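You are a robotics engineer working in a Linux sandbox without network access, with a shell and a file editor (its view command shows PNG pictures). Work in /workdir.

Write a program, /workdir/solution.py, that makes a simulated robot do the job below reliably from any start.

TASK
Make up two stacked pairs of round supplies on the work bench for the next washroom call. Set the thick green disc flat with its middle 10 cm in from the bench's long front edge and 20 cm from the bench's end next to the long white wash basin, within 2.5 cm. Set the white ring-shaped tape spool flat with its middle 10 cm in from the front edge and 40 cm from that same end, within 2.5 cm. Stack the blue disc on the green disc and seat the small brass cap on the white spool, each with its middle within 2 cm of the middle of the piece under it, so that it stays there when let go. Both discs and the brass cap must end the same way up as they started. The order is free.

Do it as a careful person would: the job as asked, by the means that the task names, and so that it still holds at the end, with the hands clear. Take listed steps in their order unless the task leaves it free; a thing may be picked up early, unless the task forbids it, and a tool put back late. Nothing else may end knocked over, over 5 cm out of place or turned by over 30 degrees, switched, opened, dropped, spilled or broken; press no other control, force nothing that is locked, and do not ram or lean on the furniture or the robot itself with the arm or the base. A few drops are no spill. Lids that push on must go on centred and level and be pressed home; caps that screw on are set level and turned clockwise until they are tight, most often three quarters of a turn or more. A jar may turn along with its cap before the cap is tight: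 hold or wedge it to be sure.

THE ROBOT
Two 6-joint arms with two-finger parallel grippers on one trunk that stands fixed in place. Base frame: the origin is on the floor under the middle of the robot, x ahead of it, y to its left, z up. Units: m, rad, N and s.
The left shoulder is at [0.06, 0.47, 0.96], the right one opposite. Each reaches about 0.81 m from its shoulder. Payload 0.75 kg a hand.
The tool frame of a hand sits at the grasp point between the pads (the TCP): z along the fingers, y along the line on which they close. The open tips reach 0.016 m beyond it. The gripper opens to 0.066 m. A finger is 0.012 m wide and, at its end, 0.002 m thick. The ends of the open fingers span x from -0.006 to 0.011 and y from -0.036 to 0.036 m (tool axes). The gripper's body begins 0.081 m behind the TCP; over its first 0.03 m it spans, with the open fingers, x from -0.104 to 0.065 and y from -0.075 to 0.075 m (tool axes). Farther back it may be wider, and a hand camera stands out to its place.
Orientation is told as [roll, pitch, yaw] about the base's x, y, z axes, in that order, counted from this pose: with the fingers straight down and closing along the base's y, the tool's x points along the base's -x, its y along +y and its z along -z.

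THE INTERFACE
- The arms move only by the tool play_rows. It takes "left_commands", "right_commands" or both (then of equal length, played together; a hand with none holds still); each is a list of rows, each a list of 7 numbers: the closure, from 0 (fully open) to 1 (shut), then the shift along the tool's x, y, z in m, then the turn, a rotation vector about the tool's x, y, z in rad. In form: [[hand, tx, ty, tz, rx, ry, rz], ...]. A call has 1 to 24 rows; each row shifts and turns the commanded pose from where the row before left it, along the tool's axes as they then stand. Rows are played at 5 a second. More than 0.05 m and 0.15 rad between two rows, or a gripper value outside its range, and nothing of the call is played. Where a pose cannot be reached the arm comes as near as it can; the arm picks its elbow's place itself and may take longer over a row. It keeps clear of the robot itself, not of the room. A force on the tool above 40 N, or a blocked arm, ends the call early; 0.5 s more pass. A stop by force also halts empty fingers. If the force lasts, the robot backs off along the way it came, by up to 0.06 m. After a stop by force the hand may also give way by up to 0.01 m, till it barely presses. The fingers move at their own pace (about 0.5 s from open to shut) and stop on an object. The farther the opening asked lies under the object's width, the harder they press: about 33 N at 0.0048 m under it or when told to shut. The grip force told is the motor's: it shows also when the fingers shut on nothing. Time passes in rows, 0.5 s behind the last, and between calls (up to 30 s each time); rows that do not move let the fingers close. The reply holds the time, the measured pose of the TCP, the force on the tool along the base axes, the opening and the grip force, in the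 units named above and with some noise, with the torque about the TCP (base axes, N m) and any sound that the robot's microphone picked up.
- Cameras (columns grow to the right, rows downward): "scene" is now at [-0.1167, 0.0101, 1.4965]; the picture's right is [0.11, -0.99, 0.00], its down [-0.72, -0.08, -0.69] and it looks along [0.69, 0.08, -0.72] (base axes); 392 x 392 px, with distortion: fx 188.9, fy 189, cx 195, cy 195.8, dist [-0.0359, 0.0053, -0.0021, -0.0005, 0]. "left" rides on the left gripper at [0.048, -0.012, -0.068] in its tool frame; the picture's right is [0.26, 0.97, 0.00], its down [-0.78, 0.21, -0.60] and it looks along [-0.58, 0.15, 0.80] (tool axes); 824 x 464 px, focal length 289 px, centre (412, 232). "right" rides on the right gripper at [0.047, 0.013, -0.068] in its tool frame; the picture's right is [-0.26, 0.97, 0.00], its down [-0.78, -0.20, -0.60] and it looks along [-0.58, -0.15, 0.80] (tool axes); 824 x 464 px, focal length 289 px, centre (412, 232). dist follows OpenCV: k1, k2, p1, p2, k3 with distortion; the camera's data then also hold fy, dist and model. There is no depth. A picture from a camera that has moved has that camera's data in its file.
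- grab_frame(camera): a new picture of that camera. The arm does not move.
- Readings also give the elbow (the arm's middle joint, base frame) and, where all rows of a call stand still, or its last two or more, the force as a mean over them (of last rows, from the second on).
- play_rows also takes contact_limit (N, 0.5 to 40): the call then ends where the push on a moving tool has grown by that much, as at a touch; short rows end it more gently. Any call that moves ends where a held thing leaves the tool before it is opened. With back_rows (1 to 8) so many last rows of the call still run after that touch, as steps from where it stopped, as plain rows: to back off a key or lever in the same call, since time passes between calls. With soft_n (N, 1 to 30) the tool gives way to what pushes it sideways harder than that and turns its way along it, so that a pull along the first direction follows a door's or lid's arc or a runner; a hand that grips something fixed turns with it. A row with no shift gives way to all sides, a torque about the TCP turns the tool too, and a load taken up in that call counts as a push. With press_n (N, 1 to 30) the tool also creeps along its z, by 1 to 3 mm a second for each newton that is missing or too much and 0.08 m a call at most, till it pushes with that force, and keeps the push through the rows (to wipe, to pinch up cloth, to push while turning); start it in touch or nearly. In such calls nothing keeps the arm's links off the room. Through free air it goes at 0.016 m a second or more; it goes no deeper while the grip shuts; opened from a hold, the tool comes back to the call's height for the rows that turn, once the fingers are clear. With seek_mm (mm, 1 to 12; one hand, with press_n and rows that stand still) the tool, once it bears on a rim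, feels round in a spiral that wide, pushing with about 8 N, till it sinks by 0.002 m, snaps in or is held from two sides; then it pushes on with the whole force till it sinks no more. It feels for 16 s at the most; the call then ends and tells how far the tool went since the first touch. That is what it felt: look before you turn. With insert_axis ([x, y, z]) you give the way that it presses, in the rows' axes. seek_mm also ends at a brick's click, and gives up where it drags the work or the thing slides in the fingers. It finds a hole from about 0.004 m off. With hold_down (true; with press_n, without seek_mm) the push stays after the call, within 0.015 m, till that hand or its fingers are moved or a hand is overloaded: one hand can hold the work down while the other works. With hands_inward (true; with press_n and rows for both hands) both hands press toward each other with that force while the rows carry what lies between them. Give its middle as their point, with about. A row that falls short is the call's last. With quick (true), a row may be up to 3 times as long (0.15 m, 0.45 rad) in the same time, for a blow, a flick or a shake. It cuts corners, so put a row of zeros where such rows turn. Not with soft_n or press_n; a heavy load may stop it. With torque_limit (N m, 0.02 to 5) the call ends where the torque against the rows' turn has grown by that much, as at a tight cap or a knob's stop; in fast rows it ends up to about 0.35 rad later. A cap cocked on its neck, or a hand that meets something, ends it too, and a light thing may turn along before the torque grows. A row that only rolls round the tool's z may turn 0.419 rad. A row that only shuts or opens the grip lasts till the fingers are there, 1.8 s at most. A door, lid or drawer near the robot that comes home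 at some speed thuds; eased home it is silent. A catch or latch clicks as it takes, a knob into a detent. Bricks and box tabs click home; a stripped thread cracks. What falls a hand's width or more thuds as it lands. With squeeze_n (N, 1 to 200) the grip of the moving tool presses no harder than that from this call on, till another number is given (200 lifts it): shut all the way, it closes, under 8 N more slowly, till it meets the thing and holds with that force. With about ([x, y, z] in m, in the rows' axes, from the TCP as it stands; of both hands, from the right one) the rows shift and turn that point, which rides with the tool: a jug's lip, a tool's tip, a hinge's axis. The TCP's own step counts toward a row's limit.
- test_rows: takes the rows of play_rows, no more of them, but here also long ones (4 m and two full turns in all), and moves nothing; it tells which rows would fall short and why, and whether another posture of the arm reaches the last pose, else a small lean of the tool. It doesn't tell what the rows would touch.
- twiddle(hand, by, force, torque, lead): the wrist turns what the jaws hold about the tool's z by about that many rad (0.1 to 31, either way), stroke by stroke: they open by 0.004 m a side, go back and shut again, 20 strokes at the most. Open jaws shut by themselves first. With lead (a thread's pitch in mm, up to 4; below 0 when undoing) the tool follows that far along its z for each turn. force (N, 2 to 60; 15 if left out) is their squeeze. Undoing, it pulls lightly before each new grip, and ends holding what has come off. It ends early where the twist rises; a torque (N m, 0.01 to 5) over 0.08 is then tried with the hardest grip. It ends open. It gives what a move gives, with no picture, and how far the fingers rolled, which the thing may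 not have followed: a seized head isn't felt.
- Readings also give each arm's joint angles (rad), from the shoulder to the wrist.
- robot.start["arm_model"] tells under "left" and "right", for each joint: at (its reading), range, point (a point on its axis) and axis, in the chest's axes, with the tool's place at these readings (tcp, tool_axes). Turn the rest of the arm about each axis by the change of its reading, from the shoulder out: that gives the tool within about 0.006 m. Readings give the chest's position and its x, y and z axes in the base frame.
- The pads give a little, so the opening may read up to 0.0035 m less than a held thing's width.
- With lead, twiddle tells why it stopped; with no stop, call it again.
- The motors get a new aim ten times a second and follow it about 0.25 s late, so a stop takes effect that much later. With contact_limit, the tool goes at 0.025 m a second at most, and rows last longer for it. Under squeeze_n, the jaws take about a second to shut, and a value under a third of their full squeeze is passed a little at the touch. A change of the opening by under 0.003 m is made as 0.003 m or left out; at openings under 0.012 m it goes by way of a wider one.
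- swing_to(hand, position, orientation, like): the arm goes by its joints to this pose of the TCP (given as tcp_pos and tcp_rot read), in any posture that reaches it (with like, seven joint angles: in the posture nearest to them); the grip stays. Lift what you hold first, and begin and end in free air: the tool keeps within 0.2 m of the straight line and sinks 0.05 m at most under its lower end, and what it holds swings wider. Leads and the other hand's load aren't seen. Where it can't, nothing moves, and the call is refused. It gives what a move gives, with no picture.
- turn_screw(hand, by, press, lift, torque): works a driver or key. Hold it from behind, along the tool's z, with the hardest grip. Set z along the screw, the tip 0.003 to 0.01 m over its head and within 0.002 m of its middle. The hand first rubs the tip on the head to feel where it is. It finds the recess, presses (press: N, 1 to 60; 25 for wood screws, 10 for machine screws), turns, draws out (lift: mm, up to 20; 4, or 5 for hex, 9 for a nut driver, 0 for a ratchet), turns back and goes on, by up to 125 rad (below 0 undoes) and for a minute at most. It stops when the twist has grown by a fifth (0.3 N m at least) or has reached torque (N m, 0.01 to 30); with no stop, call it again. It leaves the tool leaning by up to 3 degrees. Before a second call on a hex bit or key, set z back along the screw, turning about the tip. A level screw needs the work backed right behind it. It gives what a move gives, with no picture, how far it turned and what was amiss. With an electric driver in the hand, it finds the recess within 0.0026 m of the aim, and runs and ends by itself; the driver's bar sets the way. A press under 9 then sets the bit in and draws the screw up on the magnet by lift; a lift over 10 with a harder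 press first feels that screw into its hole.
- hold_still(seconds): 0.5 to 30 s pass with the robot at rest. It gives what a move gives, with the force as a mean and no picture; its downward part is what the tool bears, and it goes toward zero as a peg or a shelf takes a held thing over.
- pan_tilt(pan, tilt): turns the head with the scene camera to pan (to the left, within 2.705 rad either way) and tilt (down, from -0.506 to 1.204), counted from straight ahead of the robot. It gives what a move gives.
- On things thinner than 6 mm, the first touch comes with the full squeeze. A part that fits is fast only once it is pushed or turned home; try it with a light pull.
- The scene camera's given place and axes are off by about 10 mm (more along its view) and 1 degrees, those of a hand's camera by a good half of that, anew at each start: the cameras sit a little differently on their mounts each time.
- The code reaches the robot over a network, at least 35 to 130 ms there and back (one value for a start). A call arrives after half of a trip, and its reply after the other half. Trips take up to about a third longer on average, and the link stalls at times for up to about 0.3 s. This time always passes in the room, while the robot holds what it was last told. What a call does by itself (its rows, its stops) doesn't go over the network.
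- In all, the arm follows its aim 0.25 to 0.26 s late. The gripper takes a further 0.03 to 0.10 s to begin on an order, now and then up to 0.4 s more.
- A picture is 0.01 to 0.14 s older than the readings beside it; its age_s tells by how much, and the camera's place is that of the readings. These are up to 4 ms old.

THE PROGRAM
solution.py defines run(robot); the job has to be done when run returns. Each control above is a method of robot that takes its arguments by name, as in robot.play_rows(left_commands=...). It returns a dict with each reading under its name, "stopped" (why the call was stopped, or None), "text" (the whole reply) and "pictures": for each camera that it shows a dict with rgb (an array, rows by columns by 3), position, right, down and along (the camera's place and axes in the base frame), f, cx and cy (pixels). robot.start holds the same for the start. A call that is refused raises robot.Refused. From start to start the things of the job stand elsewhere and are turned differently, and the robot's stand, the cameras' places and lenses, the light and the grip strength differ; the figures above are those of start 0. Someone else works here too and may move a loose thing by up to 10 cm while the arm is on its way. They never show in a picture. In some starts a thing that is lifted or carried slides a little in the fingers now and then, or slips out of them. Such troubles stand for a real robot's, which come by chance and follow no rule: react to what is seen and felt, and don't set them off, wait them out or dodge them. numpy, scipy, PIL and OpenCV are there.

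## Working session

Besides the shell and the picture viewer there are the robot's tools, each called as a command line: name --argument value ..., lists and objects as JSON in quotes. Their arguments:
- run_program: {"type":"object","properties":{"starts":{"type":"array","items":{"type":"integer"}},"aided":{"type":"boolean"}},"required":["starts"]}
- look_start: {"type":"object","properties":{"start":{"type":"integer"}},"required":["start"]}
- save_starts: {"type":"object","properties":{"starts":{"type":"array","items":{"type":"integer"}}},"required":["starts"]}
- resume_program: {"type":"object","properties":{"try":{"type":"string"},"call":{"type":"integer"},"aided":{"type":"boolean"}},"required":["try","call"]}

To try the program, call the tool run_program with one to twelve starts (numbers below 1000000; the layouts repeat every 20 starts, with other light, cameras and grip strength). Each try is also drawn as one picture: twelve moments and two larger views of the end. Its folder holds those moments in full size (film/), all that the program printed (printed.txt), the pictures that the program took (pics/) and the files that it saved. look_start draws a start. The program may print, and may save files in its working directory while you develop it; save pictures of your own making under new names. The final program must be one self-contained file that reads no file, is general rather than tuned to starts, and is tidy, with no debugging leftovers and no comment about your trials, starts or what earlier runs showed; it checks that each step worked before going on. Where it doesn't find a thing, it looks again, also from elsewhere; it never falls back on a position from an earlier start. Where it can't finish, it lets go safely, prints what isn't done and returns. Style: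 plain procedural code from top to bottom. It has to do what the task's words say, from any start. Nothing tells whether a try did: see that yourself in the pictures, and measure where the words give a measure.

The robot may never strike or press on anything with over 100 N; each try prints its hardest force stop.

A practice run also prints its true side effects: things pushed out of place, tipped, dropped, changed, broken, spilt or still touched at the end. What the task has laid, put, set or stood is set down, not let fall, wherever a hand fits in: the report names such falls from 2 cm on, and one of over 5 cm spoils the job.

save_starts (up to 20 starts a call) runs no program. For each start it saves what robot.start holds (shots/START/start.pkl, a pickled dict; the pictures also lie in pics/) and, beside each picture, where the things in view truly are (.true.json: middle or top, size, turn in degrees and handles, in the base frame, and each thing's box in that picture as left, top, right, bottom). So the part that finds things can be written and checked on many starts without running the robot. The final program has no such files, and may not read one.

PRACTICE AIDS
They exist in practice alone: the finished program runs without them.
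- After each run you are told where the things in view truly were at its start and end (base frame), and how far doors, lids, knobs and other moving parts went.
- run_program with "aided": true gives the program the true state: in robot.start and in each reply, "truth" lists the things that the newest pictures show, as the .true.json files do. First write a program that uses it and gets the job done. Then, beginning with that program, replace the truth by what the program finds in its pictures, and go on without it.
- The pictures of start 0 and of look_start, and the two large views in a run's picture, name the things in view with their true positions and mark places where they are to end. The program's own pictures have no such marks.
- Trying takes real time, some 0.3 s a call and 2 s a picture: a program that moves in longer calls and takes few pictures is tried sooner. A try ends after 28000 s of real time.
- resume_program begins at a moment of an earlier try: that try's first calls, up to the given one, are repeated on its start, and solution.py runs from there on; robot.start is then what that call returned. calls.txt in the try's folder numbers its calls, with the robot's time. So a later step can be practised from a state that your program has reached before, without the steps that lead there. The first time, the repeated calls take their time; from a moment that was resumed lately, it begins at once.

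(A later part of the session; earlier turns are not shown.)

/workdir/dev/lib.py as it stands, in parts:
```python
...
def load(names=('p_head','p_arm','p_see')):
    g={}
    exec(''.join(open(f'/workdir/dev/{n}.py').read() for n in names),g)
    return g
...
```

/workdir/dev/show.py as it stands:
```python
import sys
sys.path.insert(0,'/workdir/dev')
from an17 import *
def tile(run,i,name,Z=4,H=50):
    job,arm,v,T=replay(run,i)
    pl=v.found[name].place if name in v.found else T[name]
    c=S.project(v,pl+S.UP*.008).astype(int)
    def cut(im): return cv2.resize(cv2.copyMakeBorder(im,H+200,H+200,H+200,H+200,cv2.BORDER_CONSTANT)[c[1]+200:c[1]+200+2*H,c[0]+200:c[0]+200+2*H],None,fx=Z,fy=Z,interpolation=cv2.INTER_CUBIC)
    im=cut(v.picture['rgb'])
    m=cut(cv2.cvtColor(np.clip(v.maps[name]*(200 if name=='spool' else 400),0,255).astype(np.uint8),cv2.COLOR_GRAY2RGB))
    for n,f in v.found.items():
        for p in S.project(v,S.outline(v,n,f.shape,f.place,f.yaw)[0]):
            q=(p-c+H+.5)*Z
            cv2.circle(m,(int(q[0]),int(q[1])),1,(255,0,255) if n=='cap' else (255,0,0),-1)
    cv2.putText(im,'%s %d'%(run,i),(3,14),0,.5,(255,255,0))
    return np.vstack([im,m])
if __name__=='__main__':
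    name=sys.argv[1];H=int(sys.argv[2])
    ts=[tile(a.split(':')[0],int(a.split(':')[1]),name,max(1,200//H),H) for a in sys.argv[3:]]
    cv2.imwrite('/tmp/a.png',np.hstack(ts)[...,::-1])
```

run_program --starts '[12,13,14,15,16,17,18,19,28,31,21,23]' --aided true

```text
start 12: the program ran to its end; ended at 229 s after 141 calls; force stops 0; side effects: none; picture: runs/011_start12/film.png
truly, at the start (base frame, m): rim block middle [0.533, -0.206, 0.871], turned -1.0 degrees; thread tape spool middle [0.557, 0.353, 0.867], turned 170.0 degrees; cistern tablet middle [0.601, -0.048, 0.869], turned -175.0 degrees; brass stop end middle [0.574, 0.202, 0.869], turned 150.0 degrees
truly, at the end (base frame, m): rim block middle [0.604, -0.111, 0.871], turned 3.0 degrees; thread tape spool middle [0.605, 0.093, 0.867], turned 154.0 degrees; cistern tablet middle [0.608, -0.111, 0.891], turned -178.0 degrees; brass stop end middle [0.608, 0.094, 0.884], turned 141.0 degrees
truly, parts that move: floor cleaner trigger turns from 0 (shut) to 20 (open) degrees: -0 at the start, -0 to -0 on the way, -0 at the end; kitchen scale tare button slides from 0 (shut) to 2 (open) mm: -0 at the start, -0 to -0 on the way, -0 at the end; scrubber brush turns from 0 (shut) to 360 (open) degrees: 0 at the start, 0 to 0 on the way, 0 at the end; scrubber on-off key slides from 0 (shut) to 4 (open) mm: -0 at the start, -0 to -0 on the way, -0 at the end; glass cleaner trigger turns from 0 (shut) to 20 (open) degrees: -0 at the start, -0 to -0 on the way, -0 at the end
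Both stacks are in place.

start 13: the program ran to its end; ended at 1765 s after 909 calls; force stops 0; side effects: stop ends tipped; picture: runs/011_start13/film.png
truly, at the start (base frame, m): rim block middle [0.6, -0.166, 0.871], turned -58.0 degrees; thread tape spool middle [0.569, 0.253, 0.867], turned -80.0 degrees; cistern tablet middle [0.549, 0.029, 0.869], turned 106.0 degrees; brass stop end middle [0.552, 0.14, 0.869], turned 177.0 degrees
truly, at the end (base frame, m): rim block middle [0.605, -0.057, 0.871], turned -50.0 degrees; thread tape spool middle [0.603, 0.144, 0.867], turned -90.0 degrees; cistern tablet middle [0.606, -0.057, 0.891], turned 100.0 degrees; brass stop end middle [0.606, 0.147, 0.882], turned 160.0 degrees
truly, parts that move: kitchen scale tare button slides from 0 (shut) to 2 (open) mm: -0 at the start, -0 to -0 on the way, -0 at the end; floor cleaner trigger turns from 0 (shut) to 20 (open) degrees: -0 at the start, -0 to -0 on the way, -0 at the end; glass cleaner trigger turns from 0 (shut) to 20 (open) degrees: -0 at the start, -0 to -0 on the way, -0 at the end
Note: the green disc is not where it was.
Note: the green disc is not where it was.
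Note: the green disc is not where it was.
Note: the brass cap slipped out of the left hand.
Note: the brass cap is not to be seen on the white spool.
Note: the brass cap is not to be seen on the white spool.
Note: the brass cap is not to be seen on the white spool.
Note: the brass cap is not where it was.
Note: the brass cap is not to be seen on the white spool.
Note: the blue disc is not to be seen on the green disc.
Note: the brass cap is not where it was.
Note: the brass cap is not where it was.
Note: the brass cap is not to be seen on the white spool.
Note: the brass cap is not to be seen on the white spool.
Note: the brass cap is not to be seen on the white spool.
Note: the brass cap is not where it was.
Note: the brass cap is not to be seen on the white spool.
Note: the brass cap is not to be seen on the white spool.
Note: the brass cap is not where it was.
Note: the brass cap is not to be seen on the white spool.
Note: the brass cap is not to be seen on the white spool.
Note: the brass cap is not where it was.
Note: the brass cap is not to be seen on the white spool.
Note: the brass cap is not to be seen on the white spool.
Note: the brass cap is not to be seen on the white spool.
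Not in place: brass cap.

start 14: the program ran to its end; ended at 262 s after 141 calls; force stops 0; side effects: none; picture: runs/011_start14/film.png
truly, at the start (base frame, m): rim block middle [0.65, -0.179, 0.871], turned -117.0 degrees; thread tape spool middle [0.543, 0.266, 0.867], turned -92.0 degrees; cistern tablet middle [0.575, -0.022, 0.869], turned 70.0 degrees; brass stop end middle [0.533, 0.189, 0.869], turned 64.0 degrees
truly, at the end (base frame, m): rim block middle [0.596, -0.111, 0.871], turned -88.0 degrees; thread tape spool middle [0.602, 0.087, 0.867], turned -102.0 degrees; cistern tablet middle [0.596, -0.112, 0.891], turned 63.0 degrees; brass stop end middle [0.603, 0.086, 0.884], turned 60.0 degrees
truly, parts that move: kitchen scale tare button slides from 0 (shut) to 2 (open) mm: -0 at the start, -0 to -0 on the way, -0 at the end; floor cleaner trigger turns from 0 (shut) to 20 (open) degrees: -0 at the start, -0 to -0 on the way, -0 at the end; glass cleaner trigger turns from 0 (shut) to 20 (open) degrees: -0 at the start, -0 to -0 on the way, -0 at the end
Note: the green disc slipped out of the right hand.
Both stacks are in place.

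start 15: the program ran to its end; ended at 1434 s after 682 calls; force stops 0; side effects: stop ends tipped; picture: runs/011_start15/film.png
truly, at the start (base frame, m): rim block middle [0.558, -0.205, 0.871], turned 71.0 degrees; thread tape spool middle [0.551, 0.333, 0.867], turned -134.0 degrees; cistern tablet middle [0.57, 0.02, 0.869], turned 166.0 degrees; brass stop end middle [0.545, 0.166, 0.869], turned 8.0 degrees
truly, at the end (base frame, m): rim block middle [0.599, -0.109, 0.871], turned 77.0 degrees; thread tape spool middle [0.603, 0.09, 0.867], turned -150.0 degrees; cistern tablet middle [0.598, -0.11, 0.891], turned 156.0 degrees; brass stop end middle [0.59, 0.126, 0.871], turned 136.0 degrees
truly, parts that move: floor cleaner trigger turns from 0 (shut) to 20 (open) degrees: -0 at the start, -0 to -0 on the way, -0 at the end; kitchen scale tare button slides from 0 (shut) to 2 (open) mm: -0 at the start, -0 to -0 on the way, -0 at the end; glass cleaner trigger turns from 0 (shut) to 20 (open) degrees: -0 at the start, -0 to -0 on the way, -0 at the end; scrubber on-off key slides from 0 (shut) to 4 (open) mm: -0 at the start, -0 to -0 on the way, -0 at the end
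Note: the brass cap slipped out of the left hand.
Note: the brass cap is not where it was.
Note: the brass cap is not where it was.
Note: the brass cap is not where it was.
Note: the brass cap is not where it was.
Note: the brass cap is not where it was.
Note: the brass cap is not where it was.
Note: the brass cap is not where it was.
Note: the brass cap is not where it was.
Note: the brass cap is not where it was.
Note: the brass cap is not where it was.
Note: the brass cap is not where it was.
Note: the brass cap is not where it was.
Note: the brass cap is not where it was.
Note: the brass cap is not where it was.
Note: the brass cap is not where it was.
Note: the brass cap is not where it was.
Note: the brass cap is not where it was.
Note: the brass cap is not where it was.
Note: the brass cap is not where it was.
Note: the brass cap is not where it was.
Note: the brass cap is not where it was.
Note: the brass cap is not where it was.
Note: the brass cap is not where it was.
Note: the brass cap is not where it was.
Note: the brass cap is not where it was.
Note: the brass cap is not where it was.
Not in place: brass cap.

start 16: the program ran to its end; ended at 297 s after 162 calls; force stops 0; side effects: none; picture: runs/011_start16/film.png
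truly, at the start (base frame, m): rim block middle [0.559, -0.25, 0.871], turned 174.0 degrees; thread tape spool middle [0.552, 0.2, 0.867], turned -98.0 degrees; cistern tablet middle [0.531, -0.028, 0.869], turned -109.0 degrees; brass stop end middle [0.556, 0.146, 0.869], turned -52.0 degrees
truly, at the end (base frame, m): rim block middle [0.605, -0.112, 0.871], turned -175.0 degrees; thread tape spool middle [0.601, 0.085, 0.867], turned -90.0 degrees; cistern tablet middle [0.609, -0.11, 0.891], turned -119.0 degrees; brass stop end middle [0.608, 0.08, 0.884], turned -54.0 degrees
truly, parts that move: floor cleaner trigger turns from 0 (shut) to 20 (open) degrees: -0 at the start, -0 to -0 on the way, -0 at the end; kitchen scale tare button slides from 0 (shut) to 2 (open) mm: -0 at the start, -0 to -0 on the way, -0 at the end; glass cleaner trigger turns from 0 (shut) to 20 (open) degrees: -0 at the start, -0 to -0 on the way, -0 at the end
Note: the green disc slipped out of the right hand.
Note: the brass cap slipped out of the left hand.
Both stacks are in place.

start 17: the program ran to its end; ended at 210 s after 111 calls; force stops 0; side effects: none; picture: runs/011_start17/film.png
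truly, at the start (base frame, m): rim block middle [0.642, -0.261, 0.871], turned -16.0 degrees; thread tape spool middle [0.552, 0.288, 0.867], turned 4.0 degrees; cistern tablet middle [0.656, -0.046, 0.869], turned 90.0 degrees; brass stop end middle [0.546, 0.135, 0.869], turned -114.0 degrees
truly, at the end (base frame, m): rim block middle [0.602, -0.115, 0.871], turned -3.0 degrees; thread tape spool middle [0.601, 0.087, 0.867], turned -10.0 degrees; cistern tablet middle [0.748, -0.083, 0.869], turned 86.0 degrees; brass stop end middle [0.603, 0.085, 0.884], turned -115.0 degrees
truly, parts that move: floor cleaner trigger turns from 0 (shut) to 20 (open) degrees: -0 at the start, -0 to -0 on the way, -0 at the end; kitchen scale tare button slides from 0 (shut) to 2 (open) mm: -0 at the start, -0 to -0 on the way, -0 at the end; glass cleaner trigger turns from 0 (shut) to 20 (open) degrees: -0 at the start, -0 to -0 on the way, -0 at the end
Note: the blue disc is not where it was.
Not in place: blue disc.

start 18: the program ran to its end; ended at 243 s after 141 calls; force stops 0; side effects: none; picture: runs/011_start18/film.png
truly, at the start (base frame, m): rim block middle [0.645, -0.162, 0.871], turned 168.0 degrees; thread tape spool middle [0.569, 0.359, 0.867], turned 153.0 degrees; cistern tablet middle [0.613, 0.056, 0.869], turned -5.0 degrees; brass stop end middle [0.542, 0.271, 0.869], turned 133.0 degrees; strength tester pen middle [0.782, 0.222, 0.869], turned -90.0 degrees
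truly, at the end (base frame, m): rim block middle [0.599, -0.056, 0.871], turned 176.0 degrees; thread tape spool middle [0.602, 0.141, 0.867], turned 133.0 degrees; cistern tablet middle [0.6, -0.056, 0.891], turned -35.0 degrees; brass stop end middle [0.602, 0.137, 0.884], turned 126.0 degrees
truly, parts that move: kitchen scale tare button slides from 0 (shut) to 2 (open) mm: -0 at the start, -0 to -0 on the way, -0 at the end; floor cleaner trigger turns from 0 (shut) to 20 (open) degrees: -0 at the start, -0 to -0 on the way, -0 at the end; glass cleaner trigger turns from 0 (shut) to 20 (open) degrees: -0 at the start, -0 to -0 on the way, -0 at the end; sprayer relief button slides from 0 (shut) to 4 (open) mm: -0 at the start, -0 to -0 on the way, -0 at the end; scrubber on-off key slides from 0 (shut) to 4 (open) mm: -0 at the start, -0 to -0 on the way, -0 at the end
Both stacks are in place.

start 19: the program ran to its end; ended at 269 s after 156 calls; force stops 0; side effects: none; picture: runs/011_start19/film.png
truly, at the start (base frame, m): rim block middle [0.533, -0.165, 0.871], turned 35.0 degrees; work bench top [0.877, 0.5, 0.86], turned -90.0 degrees; thread tape spool middle [0.535, 0.321, 0.867], turned 113.0 degrees; cistern tablet middle [0.524, -0.062, 0.869], turned 119.0 degrees; brass stop end middle [0.55, 0.21, 0.869], turned 100.0 degrees
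truly, at the end (base frame, m): rim block middle [0.597, -0.108, 0.871], turned 37.0 degrees; thread tape spool middle [0.605, 0.085, 0.867], turned 95.0 degrees; cistern tablet middle [0.598, -0.107, 0.891], turned 109.0 degrees; brass stop end middle [0.606, 0.084, 0.884], turned 93.0 degrees
truly, parts that move: floor cleaner trigger turns from 0 (shut) to 20 (open) degrees: -0 at the start, -0 to -0 on the way, -0 at the end; kitchen scale tare button slides from 0 (shut) to 2 (open) mm: -0 at the start, -0 to -0 on the way, -0 at the end; glass cleaner trigger turns from 0 (shut) to 20 (open) degrees: -0 at the start, -0 to -0 on the way, -0 at the end; scrubber on-off key slides from 0 (shut) to 4 (open) mm: -0 at the start, -0 to -0 on the way, -0 at the end
Both stacks are in place.

start 28: the program ran to its end; ended at 264 s after 146 calls; force stops 3, the hardest at 40 N; side effects: none; picture: runs/011_start28/film.png
truly, at the start (base frame, m): rim block middle [0.646, -0.194, 0.871], turned 2.0 degrees; thread tape spool middle [0.583, 0.262, 0.867], turned 116.0 degrees; cistern tablet middle [0.66, -0.005, 0.869], turned 18.0 degrees; brass stop end middle [0.568, 0.144, 0.869], turned 99.0 degrees
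truly, at the end (base frame, m): rim block middle [0.599, -0.109, 0.871], turned 12.0 degrees; thread tape spool middle [0.6, 0.091, 0.867], turned 103.0 degrees; cistern tablet middle [0.597, -0.108, 0.891], turned 14.0 degrees; brass stop end middle [0.601, 0.089, 0.884], turned 97.0 degrees
truly, parts that move: floor cleaner trigger turns from 0 (shut) to 20 (open) degrees: -0 at the start, -0 to -0 on the way, -0 at the end; kitchen scale tare button slides from 0 (shut) to 2 (open) mm: -0 at the start, -0 to -0 on the way, -0 at the end; glass cleaner trigger turns from 0 (shut) to 20 (open) degrees: -0 at the start, -0 to -0 on the way, -0 at the end; scrubber on-off key slides from 0 (shut) to 4 (open) mm: -0 at the start, -0 to -0 on the way, -0 at the end
Both stacks are in place.

start 31: the program ran to its end; ended at 313 s after 170 calls; force stops 0; side effects: none; picture: runs/011_start31/film.png
truly, at the start (base frame, m): rim block middle [0.536, -0.174, 0.871], turned 99.0 degrees; thread tape spool middle [0.577, 0.373, 0.867], turned -62.0 degrees; cistern tablet middle [0.678, 0.056, 0.869], turned -30.0 degrees; brass stop end middle [0.57, 0.28, 0.869], turned -168.0 degrees; furred drain grate middle [0.792, 0.46, 0.862], turned 180.0 degrees; mixing beaker middle [0.827, 0.36, 0.918], turned -90.0 degrees; strength tester pen middle [0.782, 0.222, 0.869], turned -90.0 degrees; scrubber battery pack middle [0.837, 0.58, 0.946], turned -90.0 degrees
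truly, at the end (base frame, m): rim block middle [0.609, -0.06, 0.871], turned 104.0 degrees; thread tape spool middle [0.608, 0.152, 0.867], turned -84.0 degrees; cistern tablet middle [0.61, -0.06, 0.891], turned -47.0 degrees; brass stop end middle [0.613, 0.158, 0.884], turned -178.0 degrees
truly, parts that move: kitchen scale tare button slides from 0 (shut) to 2 (open) mm: -0 at the start, -0 to -0 on the way, -0 at the end; floor cleaner trigger turns from 0 (shut) to 20 (open) degrees: -0 at the start, -0 to -0 on the way, -0 at the end; glass cleaner trigger turns from 0 (shut) to 20 (open) degrees: -0 at the start, -0 to -0 on the way, -0 at the end; scrubber on-off key slides from 0 (shut) to 4 (open) mm: -0 at the start, -0 to -0 on the way, -0 at the end
Both stacks are in place.

start 21: the program ran to its end; ended at 304 s after 165 calls; force stops 0; side effects: none; picture: runs/011_start21/film.png
truly, at the start (base frame, m): rim block middle [0.635, -0.219, 0.871], turned 86.0 degrees; thread tape spool middle [0.578, 0.376, 0.867], turned -173.0 degrees; cistern tablet middle [0.603, -0.042, 0.869], turned -118.0 degrees; brass stop end middle [0.603, 0.239, 0.869], turned 93.0 degrees; strength tester pen middle [0.782, 0.172, 0.869], turned -90.0 degrees
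truly, at the end (base frame, m): rim block middle [0.603, -0.109, 0.871], turned 94.0 degrees; thread tape spool middle [0.607, 0.085, 0.867], turned 162.0 degrees; cistern tablet middle [0.605, -0.106, 0.891], turned -113.0 degrees; brass stop end middle [0.608, 0.082, 0.884], turned 80.0 degrees
truly, parts that move: floor cleaner trigger turns from 0 (shut) to 20 (open) degrees: -0 at the start, -0 to -0 on the way, -0 at the end; kitchen scale tare button slides from 0 (shut) to 2 (open) mm: -0 at the start, -0 to -0 on the way, -0 at the end; scrubber on-off key slides from 0 (shut) to 4 (open) mm: -0 at the start, -0 to -0 on the way, -0 at the end; scrubber brush turns from 0 (shut) to 360 (open) degrees: 0 at the start, 0 to 0 on the way, 0 at the end; glass cleaner trigger turns from 0 (shut) to 20 (open) degrees: -0 at the start, -0 to -0 on the way, -0 at the end
Note: the green disc slipped out of the right hand.
Both stacks are in place.

start 23: the program ran to its end; ended at 265 s after 154 calls; force stops 0; side effects: none; picture: runs/011_start23/film.png
truly, at the start (base frame, m): rim block middle [0.645, -0.182, 0.871], turned 100.0 degrees; thread tape spool middle [0.553, 0.407, 0.867], turned 73.0 degrees; cistern tablet middle [0.6, 0.073, 0.869], turned 162.0 degrees; brass stop end middle [0.549, 0.272, 0.869], turned -47.0 degrees
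truly, at the end (base frame, m): rim block middle [0.603, -0.062, 0.871], turned 107.0 degrees; thread tape spool middle [0.606, 0.138, 0.867], turned 33.0 degrees; cistern tablet middle [0.605, -0.062, 0.891], turned 119.0 degrees; brass stop end middle [0.61, 0.136, 0.884], turned -58.0 degrees
truly, parts that move: kitchen scale tare button slides from 0 (shut) to 2 (open) mm: -0 at the start, -0 to -0 on the way, -0 at the end; floor cleaner trigger turns from 0 (shut) to 20 (open) degrees: -0 at the start, -0 to -0 on the way, -0 at the end; glass cleaner trigger turns from 0 (shut) to 20 (open) degrees: -0 at the start, -0 to -0 on the way, -0 at the end; sprayer relief button slides from 0 (shut) to 4 (open) mm: -0 at the start, -0 to -0 on the way, -0 at the end; scrubber brush turns from 0 (shut) to 360 (open) degrees: 0 at the start, 0 to 0 on the way, 0 at the end
Note: the green disc is not where it was.
Both stacks are in place.
```

```bash
cd /workdir; for s in 13 15 16; do echo == $s; grep -v "opening\|dq \[" runs/011_start$s/trace.txt | grep -B14 -A3 "cap slipped" | cut -c1-250; done; echo == 17; grep -v "opening\|dq \[" runs/011_start17/trace.txt | cut -c1-230 | sed -n '14,34p'
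```

```text
== 13
  332.5 move l [601.4 148.  883.2] TOUCH [ 2.1 -0.8 -7.2] err [ 2.1 -0.8  4. ] elb 1.03 F [7.9, -5.5, 11.0] op 0.041  
        relax [ 0.5 -0.1  0.2] [-5.6, 3.7, -2.5] 
  336.4 move l [600.3 149.5 916.7]  err [-0.6  0.5 -5.1] elb 1.01 F [-0.3, -0.5, -8.8] op 0.065  
  338.0 move l [585.3 158.8 952.7]  err [0.7 1.1 0.3] elb 1.07 F [22.2, -12.3, -0.1] op 0.065  
        LOOK 57 l tw [ 2.2 -0.9  0.6] eye 1.00  |cap [554  66 863][3 1 3] 0.84 d4 |spool [604 146 865][2 1 5] 0.98 d3 |green [608 -50 867][3 7 7] 0.74 d8
PLAN ('cap', 'left', array([553.9,  65.5, 862.6]), array([603.8, 146. , 879.5]), 'spool', 'tilt 25 yaw -39 -31 cost 0.2')
  342.4 move l [534.2  81.6 953.3]  err [0.2 1.1 0.4] elb 1.03 F [-18.6, 15.0, -5.1] op 0.065  
        LOOK 58 l tw [ 1.9 -1.1  0.4] eye 1.00  |cap [553  65 862][2 0 2] 0.95 d4 |spool [603 144 865][ 1 -1  5] 0.99 d4
  347.9 move l [544.   72.6 916.3]  err [1.6 0.2 1. ] elb 1.00 F [-18.2, 15.1, -1.3] op 0.0418  
        LOOK 59 l tw [ 2.  -1.   0.1] eye 1.00  |cap [554  65 863][3 0 3] 0.98 d3 |spool [604 145 864][2 0 4] 0.99 d3
  350.9 move l [550.3  68.1 888.3]  err [-0.  -0.7  0.5] elb 0.99 F [-18.4, 15.4, 0.3] op 0.0418  
        LOOK 60 l tw [ 1.8 -1.1  0. ] eye 1.00  |cap [554  66 863][3 1 3] 0.96 d2 |spool [604 145 864][2 0 4] 0.99 d3
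  356.0 move l [548.2  69.  919. ]  err [-0.  -0.2 -2.6] elb 0.95 F [-0.2, 1.0, -8.6] op 0.019  
  358.8 move l [601.2 147.5 918.3]  err [ 1.1  2.7 -0.4] elb 0.95 F [8.3, -4.1, 2.1] op 0.0 stopped in row 9 (left hand): the held thing left the tool; the comman 
PRINT Note: the brass cap slipped out of the left hand.
  361.9 move l [598.3 152.4 947.3]  err [ 0.9 -0.5 15.8] elb 0.90 F [0.0, 0.2, -9.0] op 0.05  
  363.3 move l [598.3 152.4 947.3]  err [-0.4  0.4  8.7] elb 0.92 F [-23.5, 13.1, -5.0] op 0.05  
  364.9 move l [583.7 160.6 983.2]  err [ 0.5 -0.9  8.1] elb 0.95 F [23.7, -13.6, 3.3] op 0.05  
== 15
  147.4 move r [ 594.7 -122.7  932.1]  err [1.4 0.4 3. ] elb 1.23 F [19.3, 11.7, -2.7] op 0.0655  
  149.1 move r [ 572.8 -137.   969.5]  err [ 0.8 -0.   2.3] elb 1.32 F [18.6, 11.7, -0.8] op 0.0655  
        LOOK 21 r tw [-2.9 -3.7  3.5] eye 1.00  |cap [552 164 858][ 7 -2 -2] 0.95 d9 |blue [ 602 -117  883][ 4 -7  1] 0.97 d3 |spool [609  81 861][ 6 -9  1] 1.00 d8
PLAN ('cap', 'left', array([552.6, 162.2, 859.1]), array([610.8,  83.9, 875.2]), 'spool', 'tilt 35 yaw -32 -35 cost 1.6')
  156.3 move r [ 360. -380. 1120.]  err [-3.7  0.2  8.7] elb 1.74 F [1.3, 2.6, -8.0] op 0.0655  
  160.0 move l [523.4 180.4 949.2]  err [-0.1 -0.   1.5] elb 1.61 F [-13.0, 8.6, 0.0] op 0.065  
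        LOOK 22 l tw [-2.4  0.9  1.4] eye 0.99  |cap [548 161 860][ 3 -5  0] 0.93 d4 |blue [ 601 -117  882][ 3 -7  0] 0.92 d10 |spool [604  86 862][ 1 -4  2] 0.92 d6 |green [ 603 -119  859][  4 -10  -1] 0.86 d10
  165.7 move l [533.9 169.4 911.4]  err [1.3 0.5 0.7] elb 1.59 F [-11.7, 9.1, 2.2] op 0.0418  
        LOOK 23 l tw [-2.2  0.8  1.6] eye 0.99  |cap [547 161 860][ 2 -5  0] 0.88 d3
  168.4 move l [541.9 163.7 885. ]  err [-0.  -0.5  0.1] elb 1.58 F [-13.2, 7.8, 2.0] op 0.0418  
        LOOK 24 l tw [-2.1  0.8  1.8] eye 0.99  |cap [546 160 860][ 1 -6  0] 0.96 d2 |spool [604  85 861][ 1 -5  1] 0.71 d9
  173.2 move l [539.9 164.7 915.2]  err [-0.5  1.5 -8.2] elb 1.56 F [0.1, -1.2, -9.6] op 0.0188  
  174.2 move l [539.9 164.7 915.2] trim err [ 0.4  1.2 -3.3] elb 1.55 F [1.0, -0.2, -8.8] op 0.0188  
  177.3 move l [607.   86.5 915.3]  err [-23.5  27.2   0.3] elb 1.18 F [4.1, -2.0, 1.8] op 0.0 stopped in row 10 (left hand): the held thing left the tool; the comma 
PRINT Note: the brass cap slipped out of the left hand.
  180.7 move l [578.9 116.9 943.9]  err [ 0.2 -0.2 12.3] elb 1.16 F [2.4, -1.8, -7.4] op 0.0499  
  182.1 move l [578.9 116.9 943.9]  err [ 0.6 -0.4 13.8] elb 1.16 F [-17.6, 11.0, -2.5] op 0.0499  
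  183.5 move l [578.9 116.9 943.9]  err [ 1.6 -1.4  8.2] elb 1.16 F [-9.1, 6.5, 1.2] op 0.0499  
== 16
        relax [0.3 0.3 0.2] [-4.2, -4.2, -0.3] 
  183.2 move r [ 603.4 -110.6  934.4]  err [-0.4  0.1 -7.5] elb 0.91 F [2.9, 2.5, -7.7] op 0.0653  
  185.0 move r [ 586.2 -122.   970.8]  err [-1.6  0.  -0. ] elb 1.01 F [22.7, 16.0, 2.2] op 0.0653  
        LOOK 26 r tw [-0.5 -0.   2.7] eye 1.00  |cap [558 153 859][ 2  7 -1] 0.91 d8 |blue [ 610 -107  884][1 3 2] 0.99 d3 |spool [603  87 862][2 2 2] 1.00 d7 |green [ 607 -109  863][2 3 3] 0.75 d4
PLAN ('cap', 'left', array([559.7, 145.9, 859.9]), array([605.1,  87.9, 875.2]), 'spool', 'tilt 30 yaw -33 -35 cost 1.3')
  192.3 move r [ 360. -380. 1120.]  err [-5.6 -0.9  6.4] elb 1.80 F [10.7, 5.3, 6.4] op 0.0653  
  196.2 move l [534.6 162.2 950.4]  err [-0.2 -0.  -0.2] elb 1.40 F [-11.1, 6.3, 1.5] op 0.0644  
        LOOK 27 l tw [ 0.7 -2.1 -0.2] eye 1.00  |cap [560 148 858][ 4  2 -2] 0.96 d4 |spool [604  89 861][3 4 1] 0.94 d5
  201.2 move l [548.6 155.8 911.4]  err [-0.8  0.3 -0.5] elb 1.39 F [-11.8, 7.4, 3.1] op 0.0437  
        LOOK 28 l tw [ 0.7 -2.1 -0.3] eye 1.00  |cap [560 149 859][ 4  3 -1] 0.95 d3 |spool [605  89 860][4 4 0] 0.87 d5
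  204.1 move l [556.1 151.5 884.4]  err [ 0.5  4.9 -1.4] elb 1.38 F [-16.5, 8.2, 1.6] op 0.0437  
  205.1 move l [556.1 151.5 884.4] trim err [1.1 0.6 0. ] elb 1.38 F [-15.4, 11.0, 1.6] op 0.0437  
        LOOK 29 l tw [ 0.9 -1.9 -0.5] eye 1.00  |cap [560 149 859][ 4  3 -1] 0.92 d2 |spool [606  88 859][ 5  3 -1] 0.87 d5
  210.8 move l [555.2 153.2 913.8]  err [ 0.8  1.9 -0.5] elb 1.35 F [-0.4, 0.4, 0.4] op 0.0 stopped in row 5 (left hand): the held thing left the tool; the comman 
PRINT Note: the brass cap slipped out of the left hand.
  214.0 move l [551.9 157.8 942. ]  err [ 1.4 -0.5 16.7] elb 1.32 F [-0.5, -1.3, -10.1] op 0.0499  
  215.4 move l [551.9 157.8 942. ]  err [ 0.7  0.4 15.4] elb 1.33 F [0.5, 0.1, 4.5] op 0.0499  
  216.8 move l [551.9 157.8 942. ]  err [-0.2 -0.3  8.6] elb 1.33 F [-5.3, 4.1, 2.4] op 0.0499  
== 17
        LOOK 3 r tw [2.  1.5 1. ] eye 1.00  |green [ 639 -262  867][-3 -1  7] 0.99 d8
        bench [503.8 500.8 504.7 500.7] [-304.7 -311.3] {'green': array([ 601.4, -108.3,  864.7]), 'spool': array([603. ,  91.7, 864.7])}
PLAN ('blue', 'right', array([654.3, -46.5, 866.2]), array([552. , -27.9, 864.7]), None, 'tilt 45 yaw 35 42 cost 6.6')
   37.5 move r [619.8 -71.1 951.2]  err [-1.5  0.5 -4.1] elb 0.97 F [-10.6, -9.0, 0.2] op 0.0661  
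        LOOK 4 r tw [1.1 0.5 0.4] eye 1.00  |blue [653 -39 863][-3  7  3] 0.93 d3
   42.1 move r [637.4 -50.9 907.9]  err [ 0.3 -0.5 -2.7] elb 0.78 F [-27.0, -21.7, -1.4] op 0.0661  
        LOOK 5 r tw [1.1 0.9 0.5] eye 1.00 
PRINT Note: the blue disc is not where it was.
   45.9 move r [632.1 -55.1 932.7]  err [ -1.4  -1.1 -15.8] elb 0.81 F [24.2, 18.8, -2.6] op 0.0661  
   47.4 move r [632.1 -55.1 932.7]  err [ 0.1  0.4 -5.3] elb 0.80 F [-4.6, -3.1, -9.2] op 0.0661  
   49.2 move r [609.2 -71.3 970.6]  err [ 0.2 -0.8  0.1] elb 0.98 F [26.0, 18.9, 1.9] op 0.0661  
   55.0 move r [ 360. -380. 1120.]  err [-6.2 -0.3  9.2] elb 1.79 F [7.4, 5.8, 3.5] op 0.0661  
   57.5 move l [ 400.  240. 1100.]  err [-0.8  0.4  0.4] elb 1.61 F [-9.8, 8.8, -7.0] op 0.0661  
        LOOK 6 l tw [ 2.7 -2.   1.8] eye 0.97  |cap [546 135 861][0 0 1] 0.99 d8 |spool [552 288 863][0 0 3] 1.00 d8 |green [ 644 -263  860][ 2 -2  0] 0.97 d14
   61.3 move l [ 360.  380. 1120.]  err [ 0.5 -1.2 -0.2] elb 1.76 F [11.8, -4.7, 6.6] op 0.0661  
   64.0 move r [ 420. -220. 1060.]  err [-3.  -0.2  2.2] elb 1.60 F [-12.4, -9.6, -6.5] op 0.0661  
        LOOK 7 r tw [1.7 1.9 1.3] eye 1.00  |cap [547 133 866][ 1 -2  6] 0.80 d12 |blue [746 -83 866][-2  0  6] 1.00 d11 |green [ 640 -257  868][-2  4  8] 0.99 d8
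PLAN ('green', 'right', array([ 640.3, -257.3,  867.7]), array([ 601.4, -108.3,  864.7]), None, 'tilt 30 yaw 20 34 cost 0.7')
   69.3 move r [ 612.1 -267.6  955.2]  err [-0.1  0.6 -0.3] elb 1.32 F [-19.3, -6.0, -2.8] op 0.0661  
        LOOK 8 r tw [1.7 0.8 0.8] eye 1.00  |green [ 643 -256  864][1 5 4] 0.98 d3
   73.3 move r [ 629.6 -260.6  913.8]  err [ 0.7 -0.9 -0.9] elb 1.26 F [-17.7, -7.2, 1.0] op 0.0661  
```

```bash
cd /workdir; grep "LOOK" runs/011_start13/trace.txt | sed -n '62,72p' | cut -c1-200; grep "LOOK" runs/011_start15/trace.txt | sed -n '26,34p' | cut -c1-200; python3 - <<'E'
import pickle,sys,numpy as np
sys.path.insert(0,'dev');import lib
G=lib.load()
s=pickle.load(open('shots/0/start.pkl','rb'))
print(np.round(s['arm_model']['left']['range'],2).tolist());print(np.round(s['arm_model']['left']['axis'],2).tolist(),s['arm_model']['left']['at'])
a=G['describe_arm'](s,'left');print(a.reach*1e3,a.hand_length*1e3,a.shoulder*1e3,a.straight)
E
```

```text
        LOOK 61 l tw [ 2.  -1.6  0.9] eye 1.00  |blue [602 -54 887][-4  3  5] 0.96 d11 |spool [601 144 864][-2  0  4] 0.74 d9 |green [604 -58 862][-1 -1  2] 0.78 d11
        LOOK 62 r tw [ 4.1  2.4 -4.4] eye 0.99 
        LOOK 63 l tw [ 1.6 -2.1  0.7] eye 1.00  |spool [601 145 864][-2  1  4] 0.72 d7 |green [604 -55 863][-1  2  3] 0.71 d10
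        LOOK 64 r tw [ 4.2  1.5 -4.6] eye 0.99 
        LOOK 65 l tw [ 2.4 -0.6  0.2] eye 1.00  |blue [608 -57 886][2 0 4] 0.77 d14 |green [608 -58 864][ 3 -1  4] 0.79 d14
        LOOK 66 r tw [ 3.6  2.3 -4.3] eye 0.99  |blue [605 -51 889][-1  6  7] 0.99 d7 |green [608 -51 864][3 6 4] 0.83 d8
        LOOK 67 l tw [ 1.8 -1.4  0.3] eye 1.00  |blue [605 -52 886][-1  5  4] 0.98 d9 |spool [603 146 864][0 2 4] 0.77 d7 |green [607 -56 862][2 1 2] 0.81 d9
        LOOK 68 r tw [ 4.6  2.3 -4.1] eye 0.99  |cap [609 157 876][ 3 10 13] 0.79 d11 |blue [606 -52 889][0 5 7] 0.98 d7 |spool [605 150 865][2 6 5] 0.78 d11 |green [608 -51 865][3 6 5] 0.86 d8
        LOOK 69 r tw [ 4.4  2.9 -3.9] eye 0.99  |blue [605 -49 886][-1  8  4] 0.99 d4 |green [605 -49 864][0 8 4] 0.74 d5
        LOOK 70 l tw [ 2.  -0.9 -0.1] eye 1.00  |blue [609 -54 886][3 3 4] 0.85 d8 |spool [606 146 865][3 2 5] 0.76 d4 |green [610 -59 862][ 5 -2  2] 0.82 d8
        LOOK 71 l tw [ 1.7 -1.6  0.1] eye 1.00  |blue [605 -50 885][-1  7  3] 0.82 d7 |spool [603 147 863][0 3 3] 0.77 d4
        LOOK 25 l tw [-2.5  1.3  0.3] eye 0.99  |blue [ 606 -110  883][8 0 1] 0.98 d12 |spool [610  90 862][7 0 2] 0.98 d9 |green [ 608 -111  859][ 9 -2 -1] 0.84 d12
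        LOOK 26 r tw [-2.1 -3.4  4.1] eye 1.00  |blue [ 598 -116  885][ 0 -6  3] 0.99 d8 |green [ 602 -114  861][ 3 -5  1] 0.82 d9
        LOOK 27 l tw [-2.4  1.8  0.3] eye 0.99  |blue [ 604 -110  885][6 0 3] 0.87 d10 |spool [610  88 863][ 7 -2  3] 1.00 d8 |green [ 608 -113  861][ 9 -4  1] 0.80 d10
        LOOK 28 r tw [-2.6 -2.2  4.1] eye 1.00 
        LOOK 29 l tw [-2.8  2.   0.9] eye 0.99  |blue [ 597 -108  880][-1  2 -2] 0.90 d14 |spool [600  91 859][-3  1 -1] 0.93 d10 |green [ 598 -111  856][-1 -2 -4] 0.83 d14
        LOOK 30 r tw [-1.9 -3.4  4. ] eye 1.00  |cap [596 119 860][ 6 -7  7] 0.77 d10 |blue [ 599 -117  886][ 1 -7  4] 0.98 d7 |green [ 603 -116  861][ 4 -7  1] 0.82 d8
        LOOK 31 l tw [-2.3  0.5  1.6] eye 0.99  |spool [602  85 859][-1 -5 -1] 0.94 d4
        LOOK 32 l tw [-2.6  1.3  0.2] eye 0.99  |blue [ 605 -111  884][ 7 -1  2] 0.99 d12 |spool [610  89 862][ 7 -1  2] 0.99 d9 |green [ 608 -112  860][ 9 -3  0] 0.83 d12
        LOOK 33 r tw [-2.2 -3.4  4.1] eye 1.00  |blue [ 598 -117  885][ 0 -7  3] 0.94 d8 |green [ 602 -115  861][ 3 -6  1] 0.78 d9
[[-3.05, 3.05], [-1.82, 1.22], [0.0, 0.0], [0.03, 3.11], [-3.05, 3.05], [-1.83, 2.2], [-3.05, 3.05]]
[[0.0, 0.0, -1.0], [0.75, 0.66, 0.0], [0.0, 0.0, 0.0], [0.75, 0.66, 0.0], [-0.63, 0.73, -0.26], [0.75, 0.66, -0.0], [0.01, -0.01, 1.0]] [0.85329, -0.05114, 0.0, 1.35734, 0.00157, 1.84743, 0.85085]
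605.9096265810668 199.71364500422098 [ 60.2 470.1 960. ] 0.195545323827508
```

```bash
cd /workdir; python3 dev/show.py cap 66 011_start13:70 011_start13:71 011_start15:31 011_start15:30
```

```text
(no output)
```

View /tmp/a.png

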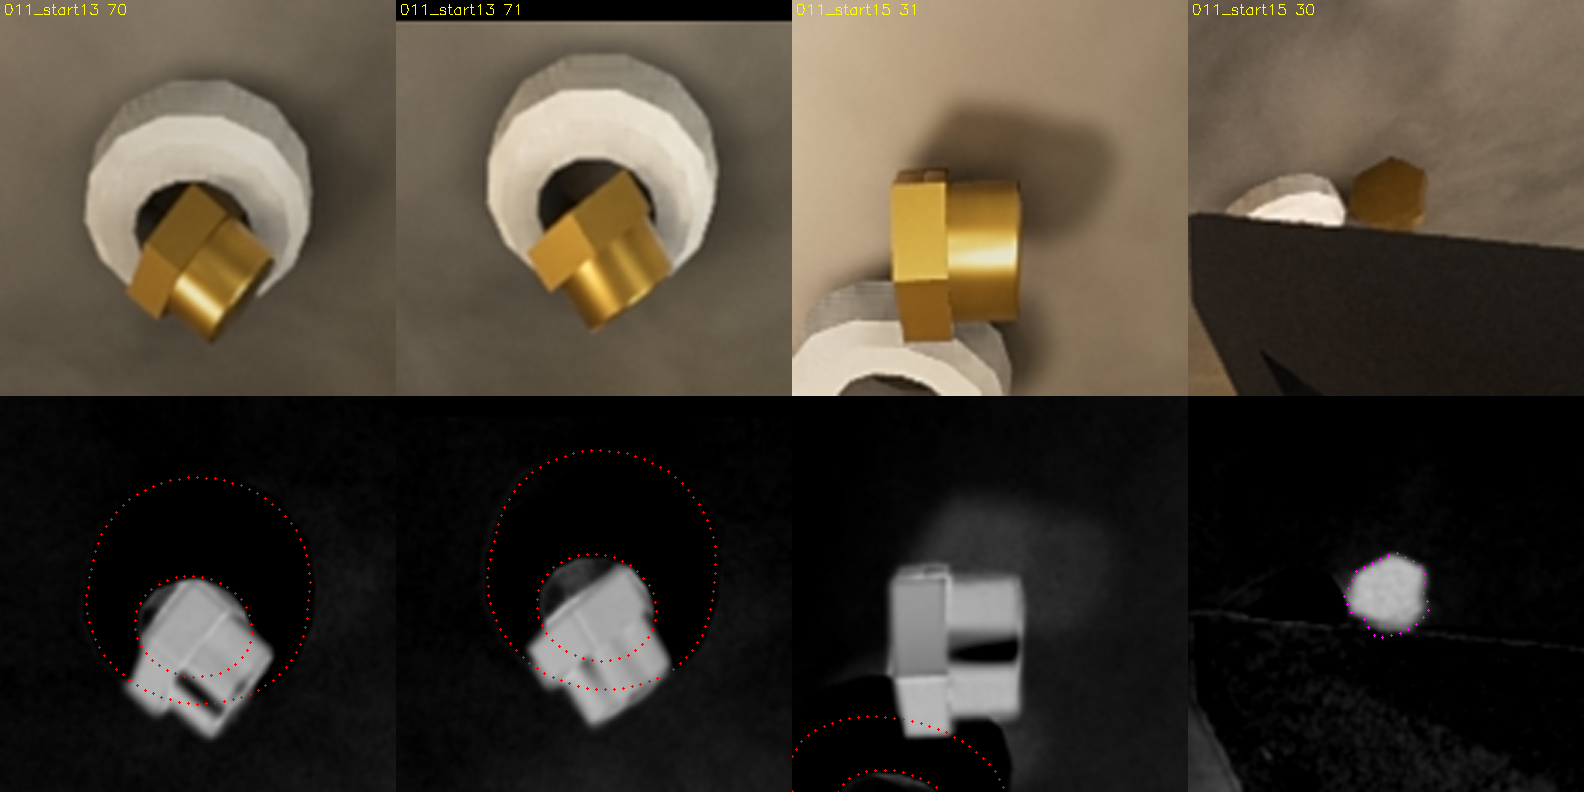

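```bash
cd /workdir; ls; ls dev; cat dev/build.sh; wc -l dev/p_*.py dev/dbg.py
```

```text
dev
pics
runs
shots
solution.py
start0
an1.py
an10.py
an11.py
an12.py
an13.py
an14.py
an15.py
an16.py
an17.py
an18.py
an19.py
an2.py
an3.py
an4.py
an5.py
an6.py
an7.py
an8.py
an9.py
build.sh
dbg.py
ed.py
evalsee.py
explore1.py
explore2.py
explore3.py
explore4.py
kin.py
lib.py
mont.py
p_arm.py
p_do.py
p_head.py
p_see.py
show.py
v0.pkl
v1.pkl
vis0.py
#!/bin/bash
cd /workdir
if [ "$1" = final ]; then cat dev/p_head.py dev/p_arm.py dev/p_see.py dev/p_do.py > solution.py
else cat dev/p_head.py dev/p_arm.py dev/p_see.py dev/p_do.py dev/dbg.py > solution.py; fi
python3 -c "import solution" && wc -l solution.py; rm -rf __pycache__
  187 dev/p_arm.py
  429 dev/p_do.py
   89 dev/p_head.py
  388 dev/p_see.py
   49 dev/dbg.py
 1142 total
```

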